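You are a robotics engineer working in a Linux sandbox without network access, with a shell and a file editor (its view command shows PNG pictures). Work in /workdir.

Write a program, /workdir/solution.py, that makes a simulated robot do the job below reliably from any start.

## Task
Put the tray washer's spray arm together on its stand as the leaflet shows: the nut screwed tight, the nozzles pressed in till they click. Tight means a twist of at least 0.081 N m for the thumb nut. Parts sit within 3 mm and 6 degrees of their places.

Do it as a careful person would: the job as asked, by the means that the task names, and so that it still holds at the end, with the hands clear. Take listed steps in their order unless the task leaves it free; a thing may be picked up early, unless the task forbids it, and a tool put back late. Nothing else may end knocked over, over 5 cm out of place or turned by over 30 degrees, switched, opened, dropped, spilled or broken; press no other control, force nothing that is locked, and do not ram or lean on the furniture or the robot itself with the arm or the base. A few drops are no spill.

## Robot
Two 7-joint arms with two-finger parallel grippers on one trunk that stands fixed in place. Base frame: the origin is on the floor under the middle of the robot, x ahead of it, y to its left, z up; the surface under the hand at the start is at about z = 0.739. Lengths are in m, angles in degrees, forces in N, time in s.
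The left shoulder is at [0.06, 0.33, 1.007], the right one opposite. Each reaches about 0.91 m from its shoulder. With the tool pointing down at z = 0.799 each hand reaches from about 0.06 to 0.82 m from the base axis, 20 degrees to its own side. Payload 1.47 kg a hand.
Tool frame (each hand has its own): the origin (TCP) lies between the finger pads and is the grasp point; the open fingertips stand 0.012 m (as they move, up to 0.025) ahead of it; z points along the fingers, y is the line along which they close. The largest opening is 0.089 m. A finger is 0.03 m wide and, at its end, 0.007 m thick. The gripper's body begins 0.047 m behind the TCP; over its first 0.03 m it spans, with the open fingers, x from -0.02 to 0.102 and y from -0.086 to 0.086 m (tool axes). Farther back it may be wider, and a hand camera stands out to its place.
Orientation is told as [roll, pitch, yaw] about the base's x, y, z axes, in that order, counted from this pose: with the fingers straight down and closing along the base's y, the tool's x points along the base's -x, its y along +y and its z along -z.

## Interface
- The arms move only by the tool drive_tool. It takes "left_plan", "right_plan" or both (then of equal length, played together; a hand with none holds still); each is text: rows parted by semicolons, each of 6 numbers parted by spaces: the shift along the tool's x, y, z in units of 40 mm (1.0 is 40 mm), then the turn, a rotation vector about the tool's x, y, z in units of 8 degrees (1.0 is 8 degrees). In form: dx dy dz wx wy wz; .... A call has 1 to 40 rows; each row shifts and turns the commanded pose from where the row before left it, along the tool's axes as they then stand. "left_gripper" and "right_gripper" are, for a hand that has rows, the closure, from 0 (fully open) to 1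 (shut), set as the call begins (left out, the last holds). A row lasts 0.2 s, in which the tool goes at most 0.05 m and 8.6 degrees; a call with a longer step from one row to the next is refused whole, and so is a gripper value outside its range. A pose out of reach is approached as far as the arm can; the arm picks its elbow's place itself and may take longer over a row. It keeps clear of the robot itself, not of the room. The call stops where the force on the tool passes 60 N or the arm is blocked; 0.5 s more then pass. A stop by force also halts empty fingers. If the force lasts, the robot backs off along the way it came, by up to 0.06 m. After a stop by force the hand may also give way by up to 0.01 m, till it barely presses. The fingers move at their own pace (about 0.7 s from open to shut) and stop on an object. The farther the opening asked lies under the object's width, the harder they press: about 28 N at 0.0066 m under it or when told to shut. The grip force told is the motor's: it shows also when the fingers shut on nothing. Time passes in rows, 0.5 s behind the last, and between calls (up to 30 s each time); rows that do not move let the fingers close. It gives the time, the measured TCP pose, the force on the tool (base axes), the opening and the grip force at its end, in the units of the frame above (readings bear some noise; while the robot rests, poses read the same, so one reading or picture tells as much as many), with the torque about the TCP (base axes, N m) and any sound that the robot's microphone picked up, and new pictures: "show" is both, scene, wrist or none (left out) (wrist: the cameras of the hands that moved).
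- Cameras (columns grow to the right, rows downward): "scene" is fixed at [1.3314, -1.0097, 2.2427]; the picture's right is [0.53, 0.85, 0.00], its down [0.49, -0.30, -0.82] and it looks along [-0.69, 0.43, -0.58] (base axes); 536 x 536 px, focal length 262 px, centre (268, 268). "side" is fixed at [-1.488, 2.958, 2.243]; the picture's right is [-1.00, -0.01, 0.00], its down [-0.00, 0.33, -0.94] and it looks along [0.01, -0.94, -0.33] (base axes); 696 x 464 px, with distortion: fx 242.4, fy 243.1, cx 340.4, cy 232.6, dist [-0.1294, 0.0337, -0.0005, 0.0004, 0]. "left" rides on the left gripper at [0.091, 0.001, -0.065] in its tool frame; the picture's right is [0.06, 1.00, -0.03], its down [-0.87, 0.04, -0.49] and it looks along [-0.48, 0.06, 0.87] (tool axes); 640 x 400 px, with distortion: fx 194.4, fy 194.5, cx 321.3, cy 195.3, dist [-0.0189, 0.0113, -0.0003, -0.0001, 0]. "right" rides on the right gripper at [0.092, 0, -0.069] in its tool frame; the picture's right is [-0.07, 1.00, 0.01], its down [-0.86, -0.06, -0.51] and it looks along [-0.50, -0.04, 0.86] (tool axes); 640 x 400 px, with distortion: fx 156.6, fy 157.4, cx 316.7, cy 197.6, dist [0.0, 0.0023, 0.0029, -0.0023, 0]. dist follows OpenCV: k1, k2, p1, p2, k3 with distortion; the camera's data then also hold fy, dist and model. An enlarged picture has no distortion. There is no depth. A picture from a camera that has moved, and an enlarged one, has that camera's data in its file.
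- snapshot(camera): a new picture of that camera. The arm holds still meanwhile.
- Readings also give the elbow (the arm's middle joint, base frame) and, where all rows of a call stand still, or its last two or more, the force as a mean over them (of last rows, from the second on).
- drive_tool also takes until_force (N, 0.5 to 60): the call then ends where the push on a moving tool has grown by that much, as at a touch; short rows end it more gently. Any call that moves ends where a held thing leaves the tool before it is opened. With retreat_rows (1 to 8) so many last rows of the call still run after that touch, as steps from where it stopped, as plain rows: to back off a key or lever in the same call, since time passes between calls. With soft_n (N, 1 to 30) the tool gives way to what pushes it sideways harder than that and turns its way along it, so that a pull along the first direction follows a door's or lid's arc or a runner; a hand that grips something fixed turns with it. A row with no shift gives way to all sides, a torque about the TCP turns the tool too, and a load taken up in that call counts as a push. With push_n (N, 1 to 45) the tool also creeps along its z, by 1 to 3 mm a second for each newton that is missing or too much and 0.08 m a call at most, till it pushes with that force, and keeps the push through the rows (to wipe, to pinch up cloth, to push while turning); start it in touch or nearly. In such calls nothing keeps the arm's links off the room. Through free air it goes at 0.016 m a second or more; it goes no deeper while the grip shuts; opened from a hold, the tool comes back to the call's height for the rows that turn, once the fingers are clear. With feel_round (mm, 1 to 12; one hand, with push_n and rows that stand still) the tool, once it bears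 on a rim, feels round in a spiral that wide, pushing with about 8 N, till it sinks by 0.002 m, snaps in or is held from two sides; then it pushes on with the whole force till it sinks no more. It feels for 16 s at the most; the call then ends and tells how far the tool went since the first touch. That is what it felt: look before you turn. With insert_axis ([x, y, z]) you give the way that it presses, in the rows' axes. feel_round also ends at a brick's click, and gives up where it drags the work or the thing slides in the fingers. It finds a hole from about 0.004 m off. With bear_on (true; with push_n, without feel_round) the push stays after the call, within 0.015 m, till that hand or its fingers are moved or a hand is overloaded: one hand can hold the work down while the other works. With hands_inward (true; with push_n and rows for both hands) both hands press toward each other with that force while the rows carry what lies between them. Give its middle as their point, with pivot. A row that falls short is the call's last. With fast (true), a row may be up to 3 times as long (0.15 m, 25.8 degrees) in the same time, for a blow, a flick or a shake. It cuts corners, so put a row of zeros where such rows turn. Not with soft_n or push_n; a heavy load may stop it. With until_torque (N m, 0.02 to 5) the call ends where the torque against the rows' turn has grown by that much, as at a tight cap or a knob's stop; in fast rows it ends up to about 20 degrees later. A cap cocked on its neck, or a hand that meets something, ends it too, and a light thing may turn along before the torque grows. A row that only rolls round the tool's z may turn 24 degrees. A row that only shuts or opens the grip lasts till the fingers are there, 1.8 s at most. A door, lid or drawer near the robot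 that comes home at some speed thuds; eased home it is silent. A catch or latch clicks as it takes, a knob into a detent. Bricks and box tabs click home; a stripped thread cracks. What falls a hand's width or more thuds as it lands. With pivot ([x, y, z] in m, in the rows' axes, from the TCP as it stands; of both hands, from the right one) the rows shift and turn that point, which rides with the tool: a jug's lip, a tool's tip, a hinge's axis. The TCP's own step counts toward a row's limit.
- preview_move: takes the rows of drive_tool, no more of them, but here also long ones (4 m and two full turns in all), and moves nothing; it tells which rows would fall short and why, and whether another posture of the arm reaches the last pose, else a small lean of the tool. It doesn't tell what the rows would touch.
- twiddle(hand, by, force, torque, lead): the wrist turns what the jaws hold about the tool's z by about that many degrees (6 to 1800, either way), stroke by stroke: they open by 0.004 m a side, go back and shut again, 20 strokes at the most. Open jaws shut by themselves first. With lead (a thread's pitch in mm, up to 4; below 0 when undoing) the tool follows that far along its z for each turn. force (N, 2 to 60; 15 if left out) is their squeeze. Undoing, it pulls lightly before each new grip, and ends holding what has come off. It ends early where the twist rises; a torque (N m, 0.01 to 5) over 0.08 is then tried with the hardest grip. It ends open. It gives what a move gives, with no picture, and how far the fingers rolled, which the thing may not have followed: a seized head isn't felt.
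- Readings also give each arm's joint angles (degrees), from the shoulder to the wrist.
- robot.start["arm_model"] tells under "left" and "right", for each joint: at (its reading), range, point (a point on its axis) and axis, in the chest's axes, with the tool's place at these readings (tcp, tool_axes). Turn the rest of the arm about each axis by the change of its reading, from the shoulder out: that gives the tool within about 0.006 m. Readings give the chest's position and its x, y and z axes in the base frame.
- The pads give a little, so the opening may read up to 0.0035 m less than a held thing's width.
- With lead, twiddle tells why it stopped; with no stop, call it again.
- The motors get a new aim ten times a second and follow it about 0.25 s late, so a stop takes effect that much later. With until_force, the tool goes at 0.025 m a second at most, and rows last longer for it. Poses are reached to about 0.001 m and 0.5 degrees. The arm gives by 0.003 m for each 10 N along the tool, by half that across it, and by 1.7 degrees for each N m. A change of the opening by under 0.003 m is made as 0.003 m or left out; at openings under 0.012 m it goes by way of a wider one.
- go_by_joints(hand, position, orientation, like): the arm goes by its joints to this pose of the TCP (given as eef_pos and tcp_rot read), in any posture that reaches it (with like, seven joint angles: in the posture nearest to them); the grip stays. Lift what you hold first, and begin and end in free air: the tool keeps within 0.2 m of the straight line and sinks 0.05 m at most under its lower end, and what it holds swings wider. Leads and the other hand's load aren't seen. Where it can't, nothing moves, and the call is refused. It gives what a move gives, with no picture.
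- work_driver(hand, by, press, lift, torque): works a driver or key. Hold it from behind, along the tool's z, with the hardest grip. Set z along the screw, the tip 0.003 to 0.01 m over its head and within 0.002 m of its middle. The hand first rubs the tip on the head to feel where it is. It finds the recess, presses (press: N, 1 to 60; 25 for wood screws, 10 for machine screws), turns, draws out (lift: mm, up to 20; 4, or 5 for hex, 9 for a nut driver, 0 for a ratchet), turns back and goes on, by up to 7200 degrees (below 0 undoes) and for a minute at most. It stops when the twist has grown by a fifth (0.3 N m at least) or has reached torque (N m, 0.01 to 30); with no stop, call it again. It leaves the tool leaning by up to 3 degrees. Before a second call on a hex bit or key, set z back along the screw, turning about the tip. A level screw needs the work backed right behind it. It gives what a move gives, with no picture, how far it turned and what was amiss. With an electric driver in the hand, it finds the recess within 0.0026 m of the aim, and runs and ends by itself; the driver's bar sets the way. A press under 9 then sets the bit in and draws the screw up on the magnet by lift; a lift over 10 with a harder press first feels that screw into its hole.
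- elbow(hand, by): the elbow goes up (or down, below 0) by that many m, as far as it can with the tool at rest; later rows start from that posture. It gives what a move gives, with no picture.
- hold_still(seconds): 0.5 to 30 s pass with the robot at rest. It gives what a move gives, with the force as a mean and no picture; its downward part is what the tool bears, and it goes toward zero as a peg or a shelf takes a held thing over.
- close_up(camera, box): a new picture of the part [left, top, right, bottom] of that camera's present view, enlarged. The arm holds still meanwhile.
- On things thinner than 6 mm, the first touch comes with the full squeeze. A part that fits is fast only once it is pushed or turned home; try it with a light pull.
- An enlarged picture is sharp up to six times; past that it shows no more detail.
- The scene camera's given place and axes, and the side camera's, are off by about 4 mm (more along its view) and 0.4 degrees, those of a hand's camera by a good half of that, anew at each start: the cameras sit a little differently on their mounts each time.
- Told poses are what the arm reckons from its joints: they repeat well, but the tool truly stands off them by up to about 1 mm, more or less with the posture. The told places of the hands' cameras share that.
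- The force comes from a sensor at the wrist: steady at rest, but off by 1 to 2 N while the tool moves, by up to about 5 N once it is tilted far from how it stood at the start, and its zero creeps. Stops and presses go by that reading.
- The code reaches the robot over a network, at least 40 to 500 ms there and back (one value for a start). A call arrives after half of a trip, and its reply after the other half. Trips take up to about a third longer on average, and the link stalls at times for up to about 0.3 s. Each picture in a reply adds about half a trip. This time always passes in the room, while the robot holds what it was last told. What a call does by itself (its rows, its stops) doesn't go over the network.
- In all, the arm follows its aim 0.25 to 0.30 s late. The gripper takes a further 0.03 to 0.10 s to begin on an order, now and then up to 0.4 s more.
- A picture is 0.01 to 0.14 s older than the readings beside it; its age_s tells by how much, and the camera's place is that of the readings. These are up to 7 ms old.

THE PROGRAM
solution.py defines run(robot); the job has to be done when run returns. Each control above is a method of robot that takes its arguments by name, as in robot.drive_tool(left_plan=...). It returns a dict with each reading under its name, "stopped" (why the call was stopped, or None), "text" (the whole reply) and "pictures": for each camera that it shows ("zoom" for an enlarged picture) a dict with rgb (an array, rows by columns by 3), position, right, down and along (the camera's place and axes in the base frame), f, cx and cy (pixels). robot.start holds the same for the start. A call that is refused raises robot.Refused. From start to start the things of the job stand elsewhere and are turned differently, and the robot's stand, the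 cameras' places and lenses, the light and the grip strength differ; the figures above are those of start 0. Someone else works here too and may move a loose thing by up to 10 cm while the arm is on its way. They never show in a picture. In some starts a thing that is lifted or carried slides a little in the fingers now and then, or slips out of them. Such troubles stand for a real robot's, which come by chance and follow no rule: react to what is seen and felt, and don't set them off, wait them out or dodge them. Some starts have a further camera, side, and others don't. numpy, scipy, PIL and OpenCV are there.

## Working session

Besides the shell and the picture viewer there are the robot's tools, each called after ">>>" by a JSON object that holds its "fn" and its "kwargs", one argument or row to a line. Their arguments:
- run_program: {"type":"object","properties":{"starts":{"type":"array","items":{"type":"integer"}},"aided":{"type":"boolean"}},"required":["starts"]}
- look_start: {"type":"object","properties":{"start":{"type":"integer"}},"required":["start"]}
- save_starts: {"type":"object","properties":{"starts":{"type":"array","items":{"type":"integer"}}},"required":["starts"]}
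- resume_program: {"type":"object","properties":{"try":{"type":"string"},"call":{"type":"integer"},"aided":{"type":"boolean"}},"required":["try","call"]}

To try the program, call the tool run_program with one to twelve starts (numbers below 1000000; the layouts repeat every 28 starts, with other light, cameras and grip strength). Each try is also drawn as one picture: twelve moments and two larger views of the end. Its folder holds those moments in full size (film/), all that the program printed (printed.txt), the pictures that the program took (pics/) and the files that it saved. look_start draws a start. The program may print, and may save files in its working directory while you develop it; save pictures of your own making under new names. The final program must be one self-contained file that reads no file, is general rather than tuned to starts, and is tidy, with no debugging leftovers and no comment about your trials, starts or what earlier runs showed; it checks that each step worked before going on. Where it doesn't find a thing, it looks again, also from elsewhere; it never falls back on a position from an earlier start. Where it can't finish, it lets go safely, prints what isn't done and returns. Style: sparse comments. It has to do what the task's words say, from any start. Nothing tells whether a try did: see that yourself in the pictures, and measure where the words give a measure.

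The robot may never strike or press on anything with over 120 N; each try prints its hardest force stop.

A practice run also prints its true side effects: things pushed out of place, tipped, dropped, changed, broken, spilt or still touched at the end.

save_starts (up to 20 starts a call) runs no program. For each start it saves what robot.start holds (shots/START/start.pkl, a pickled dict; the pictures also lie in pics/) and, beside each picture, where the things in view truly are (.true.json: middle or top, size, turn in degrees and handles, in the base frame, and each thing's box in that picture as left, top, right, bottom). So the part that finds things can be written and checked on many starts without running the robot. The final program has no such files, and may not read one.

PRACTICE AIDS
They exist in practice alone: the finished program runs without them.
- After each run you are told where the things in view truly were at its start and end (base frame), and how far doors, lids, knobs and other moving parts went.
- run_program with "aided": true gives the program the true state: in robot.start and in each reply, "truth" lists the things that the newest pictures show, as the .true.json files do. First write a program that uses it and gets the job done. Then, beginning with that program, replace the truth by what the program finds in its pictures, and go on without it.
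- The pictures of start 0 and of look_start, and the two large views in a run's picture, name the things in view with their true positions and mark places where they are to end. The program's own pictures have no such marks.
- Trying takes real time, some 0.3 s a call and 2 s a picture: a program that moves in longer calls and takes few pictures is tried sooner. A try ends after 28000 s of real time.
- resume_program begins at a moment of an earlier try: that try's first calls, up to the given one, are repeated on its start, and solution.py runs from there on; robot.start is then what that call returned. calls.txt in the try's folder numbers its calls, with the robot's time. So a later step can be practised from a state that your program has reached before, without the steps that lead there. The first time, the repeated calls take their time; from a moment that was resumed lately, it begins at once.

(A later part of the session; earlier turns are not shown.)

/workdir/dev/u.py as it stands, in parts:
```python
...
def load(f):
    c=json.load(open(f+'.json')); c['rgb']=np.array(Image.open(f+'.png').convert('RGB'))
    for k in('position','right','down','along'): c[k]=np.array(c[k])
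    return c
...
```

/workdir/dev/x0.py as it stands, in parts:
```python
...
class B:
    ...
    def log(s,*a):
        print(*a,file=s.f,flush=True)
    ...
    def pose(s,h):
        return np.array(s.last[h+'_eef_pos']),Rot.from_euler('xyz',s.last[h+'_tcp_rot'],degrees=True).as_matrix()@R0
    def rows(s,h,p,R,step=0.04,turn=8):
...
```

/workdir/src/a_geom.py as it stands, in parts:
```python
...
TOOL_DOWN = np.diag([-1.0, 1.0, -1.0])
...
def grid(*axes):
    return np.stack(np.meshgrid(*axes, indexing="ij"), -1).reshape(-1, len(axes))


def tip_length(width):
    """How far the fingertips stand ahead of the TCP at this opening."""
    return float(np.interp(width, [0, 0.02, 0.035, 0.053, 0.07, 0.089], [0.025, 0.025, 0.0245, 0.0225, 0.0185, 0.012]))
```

>>> {"fn": "run_program", "kwargs": {
  "starts": [42,44,45,46,47,49,50,52,53,55],
  "aided": true
}}

```text
start 42: the program ran to its end; ended at 33 s after 18 calls; force stops 0; side effects: none; picture: runs/014_start42/film.png
truly, at the start (base frame, m): spindle stand middle [0.619, -0.113, 0.784], turned 93.0 degrees; yellow bearing ring middle [0.496, -0.321, 0.739], turned 87.0 degrees; black bearing ring middle [0.598, -0.401, 0.739], turned 60.0 degrees; spray arm middle [0.881, -0.298, 0.744], turned 99.0 degrees; red nozzle middle [0.702, 0.14, 0.755], turned 0.0 degrees; blue nozzle middle [0.775, 0.123, 0.755], turned 81.0 degrees; blue nozzle middle [0.677, 0.184, 0.755], turned -167.0 degrees; blue nozzle middle [0.728, 0.096, 0.755], turned 55.0 degrees; blue nozzle middle [0.724, 0.211, 0.755], turned -123.0 degrees; red nozzle middle [0.75, 0.167, 0.755], turned 156.0 degrees; thumb nut middle [0.583, 0.003, 0.742], turned 93.0 degrees; leaflet middle [0.392, -0.055, 0.858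], turned 99.0 degrees
truly, at the end (base frame, m): spindle stand middle [0.619, -0.113, 0.784], turned 93.0 degrees; yellow bearing ring middle [0.496, -0.321, 0.739], turned 87.0 degrees; black bearing ring middle [0.598, -0.401, 0.739], turned 60.0 degrees; spray arm middle [0.881, -0.298, 0.744], turned 99.0 degrees; red nozzle middle [0.702, 0.14, 0.755], turned 0.0 degrees; blue nozzle middle [0.775, 0.123, 0.755], turned 81.0 degrees; blue nozzle middle [0.677, 0.184, 0.755], turned -167.0 degrees; blue nozzle middle [0.728, 0.096, 0.755], turned 55.0 degrees; blue nozzle middle [0.724, 0.211, 0.755], turned -123.0 degrees; red nozzle middle [0.75, 0.167, 0.755], turned 156.0 degrees; thumb nut middle [0.583, 0.003, 0.742], turned 93.0 degrees; leaflet middle [0.392, -0.055, 0.858], turned 99.0 degrees; descaling basin middle [0.35, 0.288, 0.774], turned 41.0 degrees

start 44: the program ran to its end; ended at 23 s after 18 calls; force stops 0; side effects: none; picture: runs/014_start44/film.png
truly, at the start (base frame, m): spindle stand middle [0.739, 0.03, 0.786], turned -93.0 degrees; yellow bearing ring middle [0.753, 0.309, 0.742], turned -105.0 degrees; black bearing ring middle [0.699, -0.26, 0.742], turned -118.0 degrees; spray arm middle [0.537, 0.162, 0.746], turned -111.0 degrees; red nozzle middle [0.597, -0.266, 0.757], turned -162.0 degrees; blue nozzle middle [0.598, -0.152, 0.757], turned 179.0 degrees; blue nozzle middle [0.621, -0.222, 0.757], turned -14.0 degrees; blue nozzle middle [0.645, -0.178, 0.757], turned 152.0 degrees; blue nozzle middle [0.55, -0.24, 0.757], turned 115.0 degrees; red nozzle middle [0.574, -0.196, 0.757], turned -78.0 degrees; thumb nut middle [0.77, 0.238, 0.744], turned -89.0 degrees; nozzle holder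 middle [0.597, -0.209, 0.745], turned -119.0 degrees
truly, at the end (base frame, m): spindle stand middle [0.739, 0.03, 0.786], turned -93.0 degrees; yellow bearing ring middle [0.753, 0.309, 0.742], turned -105.0 degrees; black bearing ring middle [0.699, -0.26, 0.742], turned -118.0 degrees; spray arm middle [0.537, 0.162, 0.746], turned -111.0 degrees; red nozzle middle [0.597, -0.266, 0.757], turned -162.0 degrees; blue nozzle middle [0.598, -0.152, 0.757], turned 179.0 degrees; blue nozzle middle [0.621, -0.222, 0.757], turned -14.0 degrees; blue nozzle middle [0.645, -0.178, 0.757], turned 152.0 degrees; blue nozzle middle [0.55, -0.24, 0.757], turned 115.0 degrees; red nozzle middle [0.574, -0.196, 0.757], turned -78.0 degrees; thumb nut middle [0.77, 0.238, 0.744], turned -89.0 degrees; nozzle holder middle [0.597, -0.209, 0.745], turned -119.0 degrees

start 45: the program ran to its end; ended at 24 s after 18 calls; force stops 0; side effects: none; picture: runs/014_start45/film.png
truly, at the start (base frame, m): spindle stand middle [0.683, 0.024, 0.792], turned 102.0 degrees; yellow bearing ring middle [0.704, -0.18, 0.749], turned 50.0 degrees; black bearing ring middle [0.65, -0.341, 0.749], turned 78.0 degrees; spray arm middle [0.875, -0.198, 0.754], turned 124.0 degrees; red nozzle middle [0.708, 0.271, 0.764], turned 176.0 degrees; blue nozzle middle [0.745, 0.239, 0.764], turned -17.0 degrees; blue nozzle middle [0.637, 0.264, 0.764], turned 64.0 degrees; blue nozzle middle [0.671, 0.303, 0.764], turned -142.0 degrees; blue nozzle middle [0.673, 0.232, 0.764], turned 69.0 degrees; red nozzle middle [0.71, 0.2, 0.764], turned -121.0 degrees; thumb nut middle [0.599, 0.186, 0.752], turned 78.0 degrees; leaflet middle [0.445, -0.016, 0.875],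 turned 87.0 degrees; descaling basin middle [0.355, 0.478, 0.788], turned 71.0 degrees; nozzle holder middle [0.691, 0.251, 0.753], turned 139.0 degrees
truly, at the end (base frame, m): spindle stand middle [0.683, 0.024, 0.792], turned 102.0 degrees; yellow bearing ring middle [0.704, -0.18, 0.749], turned 50.0 degrees; black bearing ring middle [0.65, -0.341, 0.749], turned 78.0 degrees; spray arm middle [0.875, -0.198, 0.754], turned 124.0 degrees; red nozzle middle [0.708, 0.271, 0.764], turned 176.0 degrees; blue nozzle middle [0.745, 0.239, 0.764], turned -17.0 degrees; blue nozzle middle [0.637, 0.264, 0.764], turned 64.0 degrees; blue nozzle middle [0.671, 0.303, 0.764], turned -142.0 degrees; blue nozzle middle [0.673, 0.232, 0.764], turned 69.0 degrees; red nozzle middle [0.71, 0.2, 0.764], turned -121.0 degrees; thumb nut middle [0.599, 0.186, 0.752], turned 78.0 degrees; leaflet middle [0.445, -0.016, 0.875], turned 87.0 degrees; nozzle holder middle [0.691, 0.251, 0.753], turned 139.0 degrees

start 46: the program ran to its end; ended at 33 s after 18 calls; force stops 0; side effects: none; picture: runs/014_start46/film.png
truly, at the start (base frame, m): spindle stand middle [0.574, 0.046, 0.787], turned 73.0 degrees; yellow bearing ring middle [0.691, -0.186, 0.744], turned 66.0 degrees; black bearing ring middle [0.528, 0.21, 0.744], turned 122.0 degrees; spray arm middle [0.802, -0.108, 0.748], turned 77.0 degrees; red nozzle middle [0.67, 0.274, 0.759], turned -28.0 degrees; blue nozzle middle [0.699, 0.234, 0.759], turned 134.0 degrees; blue nozzle middle [0.627, 0.243, 0.759], turned 78.0 degrees; blue nozzle middle [0.641, 0.314, 0.759], turned 122.0 degrees; blue nozzle middle [0.656, 0.202, 0.759], turned -176.0 degrees; red nozzle middle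 [0.598, 0.283, 0.759], turned -8.0 degrees; thumb nut middle [0.69, -0.312, 0.746], turned 91.0 degrees; descaling basin middle [0.403, 0.517, 0.779], turned 66.0 degrees; nozzle holder middle [0.649, 0.258, 0.747], turned 126.0 degrees; leaflet middle [0.319, 0.011, 0.861], turned 93.0 degrees
truly, at the end (base frame, m): spindle stand middle [0.574, 0.046, 0.787], turned 73.0 degrees; yellow bearing ring middle [0.691, -0.186, 0.744], turned 66.0 degrees; black bearing ring middle [0.528, 0.21, 0.744], turned 122.0 degrees; spray arm middle [0.802, -0.108, 0.748], turned 77.0 degrees; red nozzle middle [0.67, 0.274, 0.759], turned -28.0 degrees; blue nozzle middle [0.699, 0.234, 0.759], turned 134.0 degrees; blue nozzle middle [0.627, 0.243, 0.759], turned 78.0 degrees; blue nozzle middle [0.641, 0.314, 0.759], turned 122.0 degrees; blue nozzle middle [0.656, 0.202, 0.759], turned -176.0 degrees; red nozzle middle [0.598, 0.283, 0.759], turned -8.0 degrees; thumb nut middle [0.69, -0.312, 0.746], turned 91.0 degrees; nozzle holder middle [0.649, 0.258, 0.747], turned 126.0 degrees; leaflet middle [0.319, 0.011, 0.861], turned 93.0 degrees

start 47: the program ran to its end; ended at 23 s after 18 calls; force stops 0; side effects: none; picture: runs/014_start47/film.png
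truly, at the start (base frame, m): spindle stand middle [0.65, 0.046, 0.79], turned 103.0 degrees; yellow bearing ring middle [0.695, -0.165, 0.748], turned 104.0 degrees; black bearing ring middle [0.717, -0.239, 0.748], turned 74.0 degrees; spray arm middle [0.84, -0.056, 0.752], turned 86.0 degrees; red nozzle middle [0.682, 0.338, 0.762], turned 70.0 degrees; blue nozzle middle [0.788, 0.307, 0.762], turned 64.0 degrees; blue nozzle middle [0.716, 0.304, 0.762], turned -74.0 degrees; blue nozzle middle [0.751, 0.27, 0.762], turned 35.0 degrees; blue nozzle middle [0.753, 0.341, 0.762], turned 155.0 degrees; red nozzle middle [0.719, 0.375, 0.762], turned -122.0 degrees; thumb nut middle [0.581, 0.196, 0.75], turned 100.0 degrees; leaflet middle [0.406, -0.013, 0.882], turned 93.0 degrees; descaling basin middle [0.452, 0.522, 0.785], turned 35.0 degrees; nozzle holder middle [0.735, 0.322, 0.751], turned 135.0 degrees
truly, at the end (base frame, m): spindle stand middle [0.65, 0.046, 0.79], turned 103.0 degrees; yellow bearing ring middle [0.695, -0.165, 0.748], turned 104.0 degrees; black bearing ring middle [0.717, -0.239, 0.748], turned 74.0 degrees; spray arm middle [0.84, -0.056, 0.752], turned 86.0 degrees; red nozzle middle [0.682, 0.338, 0.762], turned 70.0 degrees; blue nozzle middle [0.788, 0.307, 0.762], turned 64.0 degrees; blue nozzle middle [0.716, 0.304, 0.762], turned -74.0 degrees; blue nozzle middle [0.751, 0.27, 0.762], turned 35.0 degrees; blue nozzle middle [0.753, 0.341, 0.762], turned 155.0 degrees; red nozzle middle [0.719, 0.375, 0.762], turned -122.0 degrees; thumb nut middle [0.581, 0.196, 0.75], turned 100.0 degrees; leaflet middle [0.406, -0.013, 0.882], turned 93.0 degrees; citric acid box middle [0.429, -0.456, 0.813], turned 3.0 degrees

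start 49: the program ran to its end; ended at 28 s after 18 calls; force stops 0; side effects: none; picture: runs/014_start49/film.png
truly, at the start (base frame, m): spindle stand middle [0.573, 0.099, 0.78], turned 88.0 degrees; yellow bearing ring middle [0.687, -0.319, 0.737], turned 80.0 degrees; black bearing ring middle [0.537, -0.227, 0.737], turned 81.0 degrees; spray arm middle [0.856, -0.081, 0.742], turned 66.0 degrees; red nozzle middle [0.715, 0.303, 0.752], turned -19.0 degrees; blue nozzle middle [0.786, 0.292, 0.752], turned -4.0 degrees; blue nozzle middle [0.688, 0.343, 0.752], turned -90.0 degrees; blue nozzle middle [0.731, 0.373, 0.752], turned 112.0 degrees; blue nozzle middle [0.758, 0.333, 0.752], turned -16.0 degrees; red nozzle middle [0.743, 0.263, 0.752], turned -158.0 degrees; thumb nut middle [0.558, 0.238, 0.74], turned 101.0 degrees; leaflet middle [0.344, 0.005, 0.861], turned 98.0 degrees; descaling basin middle [0.326, 0.544, 0.779], turned 61.0 degrees; nozzle holder middle [0.737, 0.318, 0.741], turned 124.0 degrees
truly, at the end (base frame, m): spindle stand middle [0.573, 0.099, 0.78], turned 88.0 degrees; yellow bearing ring middle [0.687, -0.319, 0.737], turned 80.0 degrees; black bearing ring middle [0.537, -0.227, 0.737], turned 81.0 degrees; spray arm middle [0.856, -0.081, 0.742], turned 66.0 degrees; red nozzle middle [0.715, 0.303, 0.752], turned -19.0 degrees; blue nozzle middle [0.786, 0.292, 0.752], turned -4.0 degrees; blue nozzle middle [0.688, 0.343, 0.752], turned -90.0 degrees; blue nozzle middle [0.731, 0.373, 0.752], turned 112.0 degrees; blue nozzle middle [0.758, 0.333, 0.752], turned -16.0 degrees; red nozzle middle [0.743, 0.263, 0.752], turned -158.0 degrees; thumb nut middle [0.558, 0.238, 0.74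], turned 101.0 degrees; leaflet middle [0.344, 0.005, 0.861], turned 98.0 degrees

start 50: the program ran to its end; ended at 26 s after 18 calls; force stops 0; side effects: none; picture: runs/014_start50/film.png
truly, at the start (base frame, m): spindle stand middle [0.583, -0.082, 0.788], turned 82.0 degrees; yellow bearing ring middle [0.624, -0.33, 0.744], turned 68.0 degrees; black bearing ring middle [0.522, -0.29, 0.744], turned 111.0 degrees; spray arm middle [0.828, -0.227, 0.749], turned 91.0 degrees; red nozzle middle [0.655, 0.133, 0.759], turned 3.0 degrees; blue nozzle middle [0.687, 0.067, 0.759], turned -17.0 degrees; blue nozzle middle [0.673, 0.18, 0.759], turned 7.0 degrees; blue nozzle middle [0.705, 0.113, 0.759], turned -108.0 degrees; blue nozzle middle [0.724, 0.16, 0.759], turned 133.0 degrees; red nozzle middle [0.637, 0.086, 0.759], turned -116.0 degrees; thumb nut middle [0.566, 0.126, 0.747], turned 98.0 degrees; leaflet middle [0.381, 0.069, 0.864], turned 80.0 degrees; descaling basin middle [0.358, 0.401, 0.785], turned 124.0 degrees; nozzle holder middle [0.68, 0.123, 0.748], turned 69.0 degrees; citric acid box middle [0.318, -0.451, 0.764], turned 60.0 degrees
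truly, at the end (base frame, m): spindle stand middle [0.583, -0.082, 0.788], turned 82.0 degrees; yellow bearing ring middle [0.624, -0.33, 0.744], turned 68.0 degrees; black bearing ring middle [0.522, -0.29, 0.744], turned 111.0 degrees; spray arm middle [0.828, -0.227, 0.749], turned 91.0 degrees; red nozzle middle [0.655, 0.133, 0.759], turned 3.0 degrees; blue nozzle middle [0.687, 0.067, 0.759], turned -17.0 degrees; blue nozzle middle [0.673, 0.18, 0.759], turned 7.0 degrees; blue nozzle middle [0.705, 0.113, 0.759], turned -108.0 degrees; blue nozzle middle [0.724, 0.16, 0.759], turned 133.0 degrees; red nozzle middle [0.637, 0.086, 0.759], turned -116.0 degrees; thumb nut middle [0.566, 0.126, 0.747], turned 98.0 degrees; leaflet middle [0.381, 0.069, 0.864], turned 80.0 degrees; descaling basin middle [0.358, 0.401, 0.785], turned 124.0 degrees

start 52: the program ran to its end; ended at 22 s after 18 calls; force stops 0; side effects: none; picture: runs/014_start52/film.png
truly, at the start (base frame, m): spindle stand middle [0.569, -0.088, 0.789], turned 111.0 degrees; yellow bearing ring middle [0.587, -0.326, 0.747], turned 114.0 degrees; black bearing ring middle [0.635, -0.304, 0.747], turned 118.0 degrees; spray arm middle [0.852, -0.125, 0.751], turned 63.0 degrees; red nozzle middle [0.66, 0.227, 0.761], turned -35.0 degrees; blue nozzle middle [0.68, 0.119, 0.761], turned 110.0 degrees; blue nozzle middle [0.645, 0.181, 0.761], turned -132.0 degrees; blue nozzle middle [0.709, 0.211, 0.761], turned 133.0 degrees; blue nozzle middle [0.695, 0.165, 0.761], turned -42.0 degrees; red nozzle middle [0.63, 0.134, 0.761], turned -34.0 degrees; thumb nut middle [0.522, 0.171, 0.749], turned 68.0 degrees; leaflet middle [0.358, -0.023, 0.87], turned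 87.0 degrees; descaling basin middle [0.358, 0.414, 0.786], turned 62.0 degrees; nozzle holder middle [0.67, 0.173, 0.75], turned 72.0 degrees; citric acid box middle [0.353, -0.448, 0.766], turned 64.0 degrees
truly, at the end (base frame, m): spindle stand middle [0.569, -0.088, 0.789], turned 111.0 degrees; yellow bearing ring middle [0.587, -0.326, 0.747], turned 114.0 degrees; black bearing ring middle [0.635, -0.304, 0.747], turned 118.0 degrees; spray arm middle [0.852, -0.125, 0.751], turned 63.0 degrees; red nozzle middle [0.66, 0.227, 0.761], turned -35.0 degrees; blue nozzle middle [0.68, 0.119, 0.761], turned 110.0 degrees; blue nozzle middle [0.645, 0.181, 0.761], turned -132.0 degrees; blue nozzle middle [0.709, 0.211, 0.761], turned 133.0 degrees; blue nozzle middle [0.695, 0.165, 0.761], turned -42.0 degrees; red nozzle middle [0.63, 0.134, 0.761], turned -34.0 degrees; thumb nut middle [0.522, 0.171, 0.749], turned 68.0 degrees; leaflet middle [0.358, -0.023, 0.87], turned 87.0 degrees; nozzle holder middle [0.67, 0.173, 0.75], turned 72.0 degrees; descaling basin middle [0.358, 0.414, 0.786], turned 62.0 degrees

start 53: the simulator could not run this start; take another

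start 55: the program ran to its end; ended at 28 s after 18 calls; force stops 0; side effects: none; picture: runs/014_start55/film.png
truly, at the start (base frame, m): spindle stand middle [0.687, -0.005, 0.797], turned -83.0 degrees; black bearing ring middle [0.792, 0.299, 0.753], turned -119.0 degrees; yellow bearing ring middle [0.731, 0.197, 0.753], turned -126.0 degrees; spray arm middle [0.614, 0.309, 0.758], turned -94.0 degrees; red nozzle middle [0.643, -0.2, 0.768], turned 174.0 degrees; blue nozzle middle [0.552, -0.131, 0.768], turned 171.0 degrees; blue nozzle middle [0.622, -0.154, 0.768], turned -26.0 degrees; blue nozzle middle [0.601, -0.108, 0.768], turned 88.0 degrees; blue nozzle middle [0.573, -0.176, 0.768], turned 64.0 degrees; red nozzle middle [0.594, -0.222, 0.768], turned 170.0 degrees; thumb nut middle [0.76, -0.182, 0.756], turned -109.0 degrees; nozzle holder middle [0.597, -0.165, 0.757], turned -66.0 degrees
truly, at the end (base frame, m): spindle stand middle [0.687, -0.005, 0.797], turned -83.0 degrees; black bearing ring middle [0.792, 0.299, 0.753], turned -119.0 degrees; yellow bearing ring middle [0.731, 0.197, 0.753], turned -126.0 degrees; spray arm middle [0.614, 0.309, 0.758], turned -94.0 degrees; red nozzle middle [0.643, -0.2, 0.768], turned 174.0 degrees; blue nozzle middle [0.552, -0.131, 0.768], turned 171.0 degrees; blue nozzle middle [0.622, -0.154, 0.768], turned -26.0 degrees; blue nozzle middle [0.601, -0.108, 0.768], turned 88.0 degrees; blue nozzle middle [0.573, -0.176, 0.768], turned 64.0 degrees; red nozzle middle [0.594, -0.222, 0.768], turned 170.0 degrees; thumb nut middle [0.76, -0.182, 0.756], turned -109.0 degrees; nozzle holder middle [0.597, -0.165, 0.757], turned -66.0 degrees
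```

```bash
cd /workdir
cat > src/c_view.py <<'E'
# ---------------------------------------------------------------- pictures

class View:
    """A picture with its camera. tool is the hand's (position, axes, opening) when it was taken."""

    def __init__(self, picture, tool, shift=(0, 0, 0)):
        self.rgb = np.asarray(picture["rgb"], np.float32)
        self.height, self.width = self.rgb.shape[:2]
        self.tool = tool
        self.origin = np.asarray(picture["position"], float) + tool[1] @ np.asarray(shift, float)
        self.axes = np.array([picture["right"], picture["down"], picture["along"]], float)
        self.f = np.array([picture["f"], picture.get("fy", picture["f"])], float)
        self.centre = np.array([picture["cx"], picture["cy"]], float) - 0.5
        self.dist = np.array(picture.get("dist", np.zeros(5)), float)
        self.tone = cv2.GaussianBlur(np.log(self.rgb + 12), (0, 0), 0.8)
        self.colour = None
        self.open = self.past_gripper()

    def distort(self, xy):
        k1, k2, p1, p2, k3 = self.dist
        x, y = xy[..., 0], xy[..., 1]
        r2 = np.minimum(x * x + y * y, 7.0)
        gain = 1 + r2 * (k1 + r2 * (k2 + r2 * k3))
        return np.stack([x * gain + 2 * p1 * x * y + p2 * (r2 + 2 * x * x),
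                         y * gain + p1 * (r2 + 2 * y * y) + 2 * p2 * x * y], -1)

    def depth(self, points):
        return (np.asarray(points) - self.origin) @ self.axes[2]

    def project(self, points):
        c = (np.asarray(points) - self.origin) @ self.axes.T
        pixels = self.distort(c[..., :2] / np.maximum(c[..., 2:], 1e-3)) * self.f + self.centre
        ahead = np.hypot(c[..., 0], c[..., 1]) < 3.5 * c[..., 2]
        return np.where(ahead[..., None], pixels, -1e4)

    def rays(self, pixels):
        seen = (np.asarray(pixels, float) - self.centre) / self.f
        xy = seen.copy()
        for _ in range(20 if self.dist.any() else 0):
            xy += 0.5 * (seen - self.distort(xy))
        return np.concatenate([xy, np.ones_like(xy[..., :1])], -1) @ self.axes

    def on_level(self, pixels, z):
        d = self.rays(pixels)
        return self.origin + d * (z - self.origin[2]) / np.minimum(d[..., 2:], -1e-3)

    def pixel_size(self, point):
        return float(self.depth(point)) / self.f[0]

    def sample(self, image, pixels):
        pixels = np.asarray(pixels, np.float32)
        flat = pixels.reshape(-1, 2)
        padded = np.vstack([flat, np.zeros((1024 - len(flat) % 1024, 2), np.float32)]).reshape(-1, 1024, 2)
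        values = cv2.remap(image, padded, None, cv2.INTER_LINEAR)
        return values.reshape((-1,) + image.shape[2:])[:len(flat)].reshape(pixels.shape[:-1] + image.shape[2:])

    def shows(self, points):
        return self.sample(self.open, self.project(points)) > 0.99

    def hull(self, points):
        """The mask of a convex body."""
        mask = np.zeros((self.height, self.width), np.uint8)
        pixels = self.project(points).reshape(-1, 2)
        pixels = pixels[pixels[:, 0] > -9e3]
        if len(pixels) > 2:
            cv2.fillConvexPoly(mask, cv2.convexHull(np.round(pixels).astype(np.int32)), 1)
        return mask > 0

    def past_gripper(self):
        """1 where the hand's own fingers and body don't block the view."""
        p, R, width = self.tool
        w, tip = width / 2, tip_length(width)
        boxes = [grid([-0.02, 0.05], np.linspace(-0.045, 0.045, 9), [-0.06, -0.046])]
        for s in (-1, 1):
            boxes += [grid([-0.016, 0.016], s * np.array([w, w + 0.009]), [tip + 0.0015, -0.03]),
                      grid([-0.016, 0.016], s * np.array([w, w + 0.015]), [tip - 0.017, -0.03]),
                      grid([-0.022, 0.022], s * np.linspace(w, w + 0.04, 5), [tip - 0.04, -0.06])]
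        blocked = np.any([self.hull(p + box @ R.T) for box in boxes], 0)
        blocked |= np.maximum.accumulate(self.hull(p + boxes[0] @ R.T), 0)
        return (~blocked).astype(np.float32)


E
cat > dev/lib.py <<'E'
import glob,pickle,re,sys,time
for _f in sorted(glob.glob('/workdir/src/*.py')): exec(compile(open(_f).read(),_f,'exec'))
from PIL import Image
np.set_printoptions(precision=4,suppress=True,linewidth=160)
def tool_of(read,h):
    return np.array(read[h+'_eef_pos']),Rotation.from_euler('xyz',read[h+'_tcp_rot'],degrees=True).as_matrix()@TOOL_DOWN,read[h+'_width']
SURV={int(re.search(r'start(\d+)',f).group(1)):f for f in sorted(glob.glob('/workdir/runs/01[34]*/survey.pkl'))}
def survey(n):
    D=pickle.load(open(SURV[n],'rb')); V={}
    for p in D['pics']:
        if p['cam'] in('scene','side'): continue
        h=p['cam'] if p['cam']!='zoom' else p['tag'][4:]
        v=View(p['pic'],tool_of(p['read'],h)); v.hand=h; v.read=p['read']; V[(p['tag'] if p['cam']!='zoom' else p['tag'][:4])+h[0].upper()]=v
    T={}
    for t in D['truth']: T.setdefault(t['name'],[]).append(t)
    return V,T,D
def mont(ims,cols,name='/workdir/pics/a.png',scale=1):
    ims=[Image.fromarray(np.clip(i,0,255).astype(np.uint8)) for i in ims]
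    ims=[i.resize((int(i.width*scale),int(i.height*scale)),Image.LANCZOS) for i in ims]
    w=max(i.width for i in ims);h=max(i.height for i in ims)
    M=Image.new('RGB',(w*cols,h*((len(ims)+cols-1)//cols)))
    for k,i in enumerate(ims): M.paste(i,(k%cols*w,k//cols*h))
    M.save(name)
def label(im,t):
    im=np.ascontiguousarray(np.clip(im,0,255).astype(np.uint8)); cv2.putText(im,str(t),(3,16),0,0.55,(255,0,255),2); return im
E
cat > /tmp/t.py <<'E'
exec(open('/workdir/dev/lib.py').read())
ims=[]
for n in (28,35,42):
    V,T,D=survey(n)
    for k in ('fingL','fingR','yaw5L'):
        v=V[k]; im=255*(v.rgb/255)**0.6; e=cv2.Canny((v.open*255).astype(np.uint8),50,100)>0; im[e]=(255,0,0); ims.append(label(im,f'{n}{k} {v.tool[2]}'))
mont(ims,3,scale=0.9)
for n in SURV:
    V,T,D=survey(n); print(n,[(t['size'],t['foot_top_z']) for t in T.get('leaflet',[])][:1],end=' ')
E
python3 /tmp/t.py
```

```text
28 [] 29 [] 31 [] 32 [([0.429, 0.197, 0.271], [0.748, 1.019])] 34 [([0.41, 0.188, 0.259], [0.743, 1.002])] 35 [([0.408, 0.187, 0.258], [0.734, 0.992])] 36 [([0.39, 0.179, 0.246], [0.747, 0.994])] 38 [([0.413, 0.19, 0.261], [0.738, 0.999])] 39 [([0.397, 0.182, 0.251], [0.748, 0.999])] 42 [([0.393, 0.18, 0.248], [0.734, 0.982])] 44 [] 45 [([0.415, 0.19, 0.262], [0.744, 1.007])] 46 [([0.389, 0.178, 0.245], [0.739, 0.984])] 47 [([0.439, 0.201, 0.278], [0.743, 1.02])] 49 [([0.406, 0.186, 0.257], [0.732, 0.989])] 50 [([0.394, 0.181, 0.249], [0.739, 0.988])] 52 [([0.404, 0.185, 0.255], [0.742, 0.997])] 55 [] 
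```

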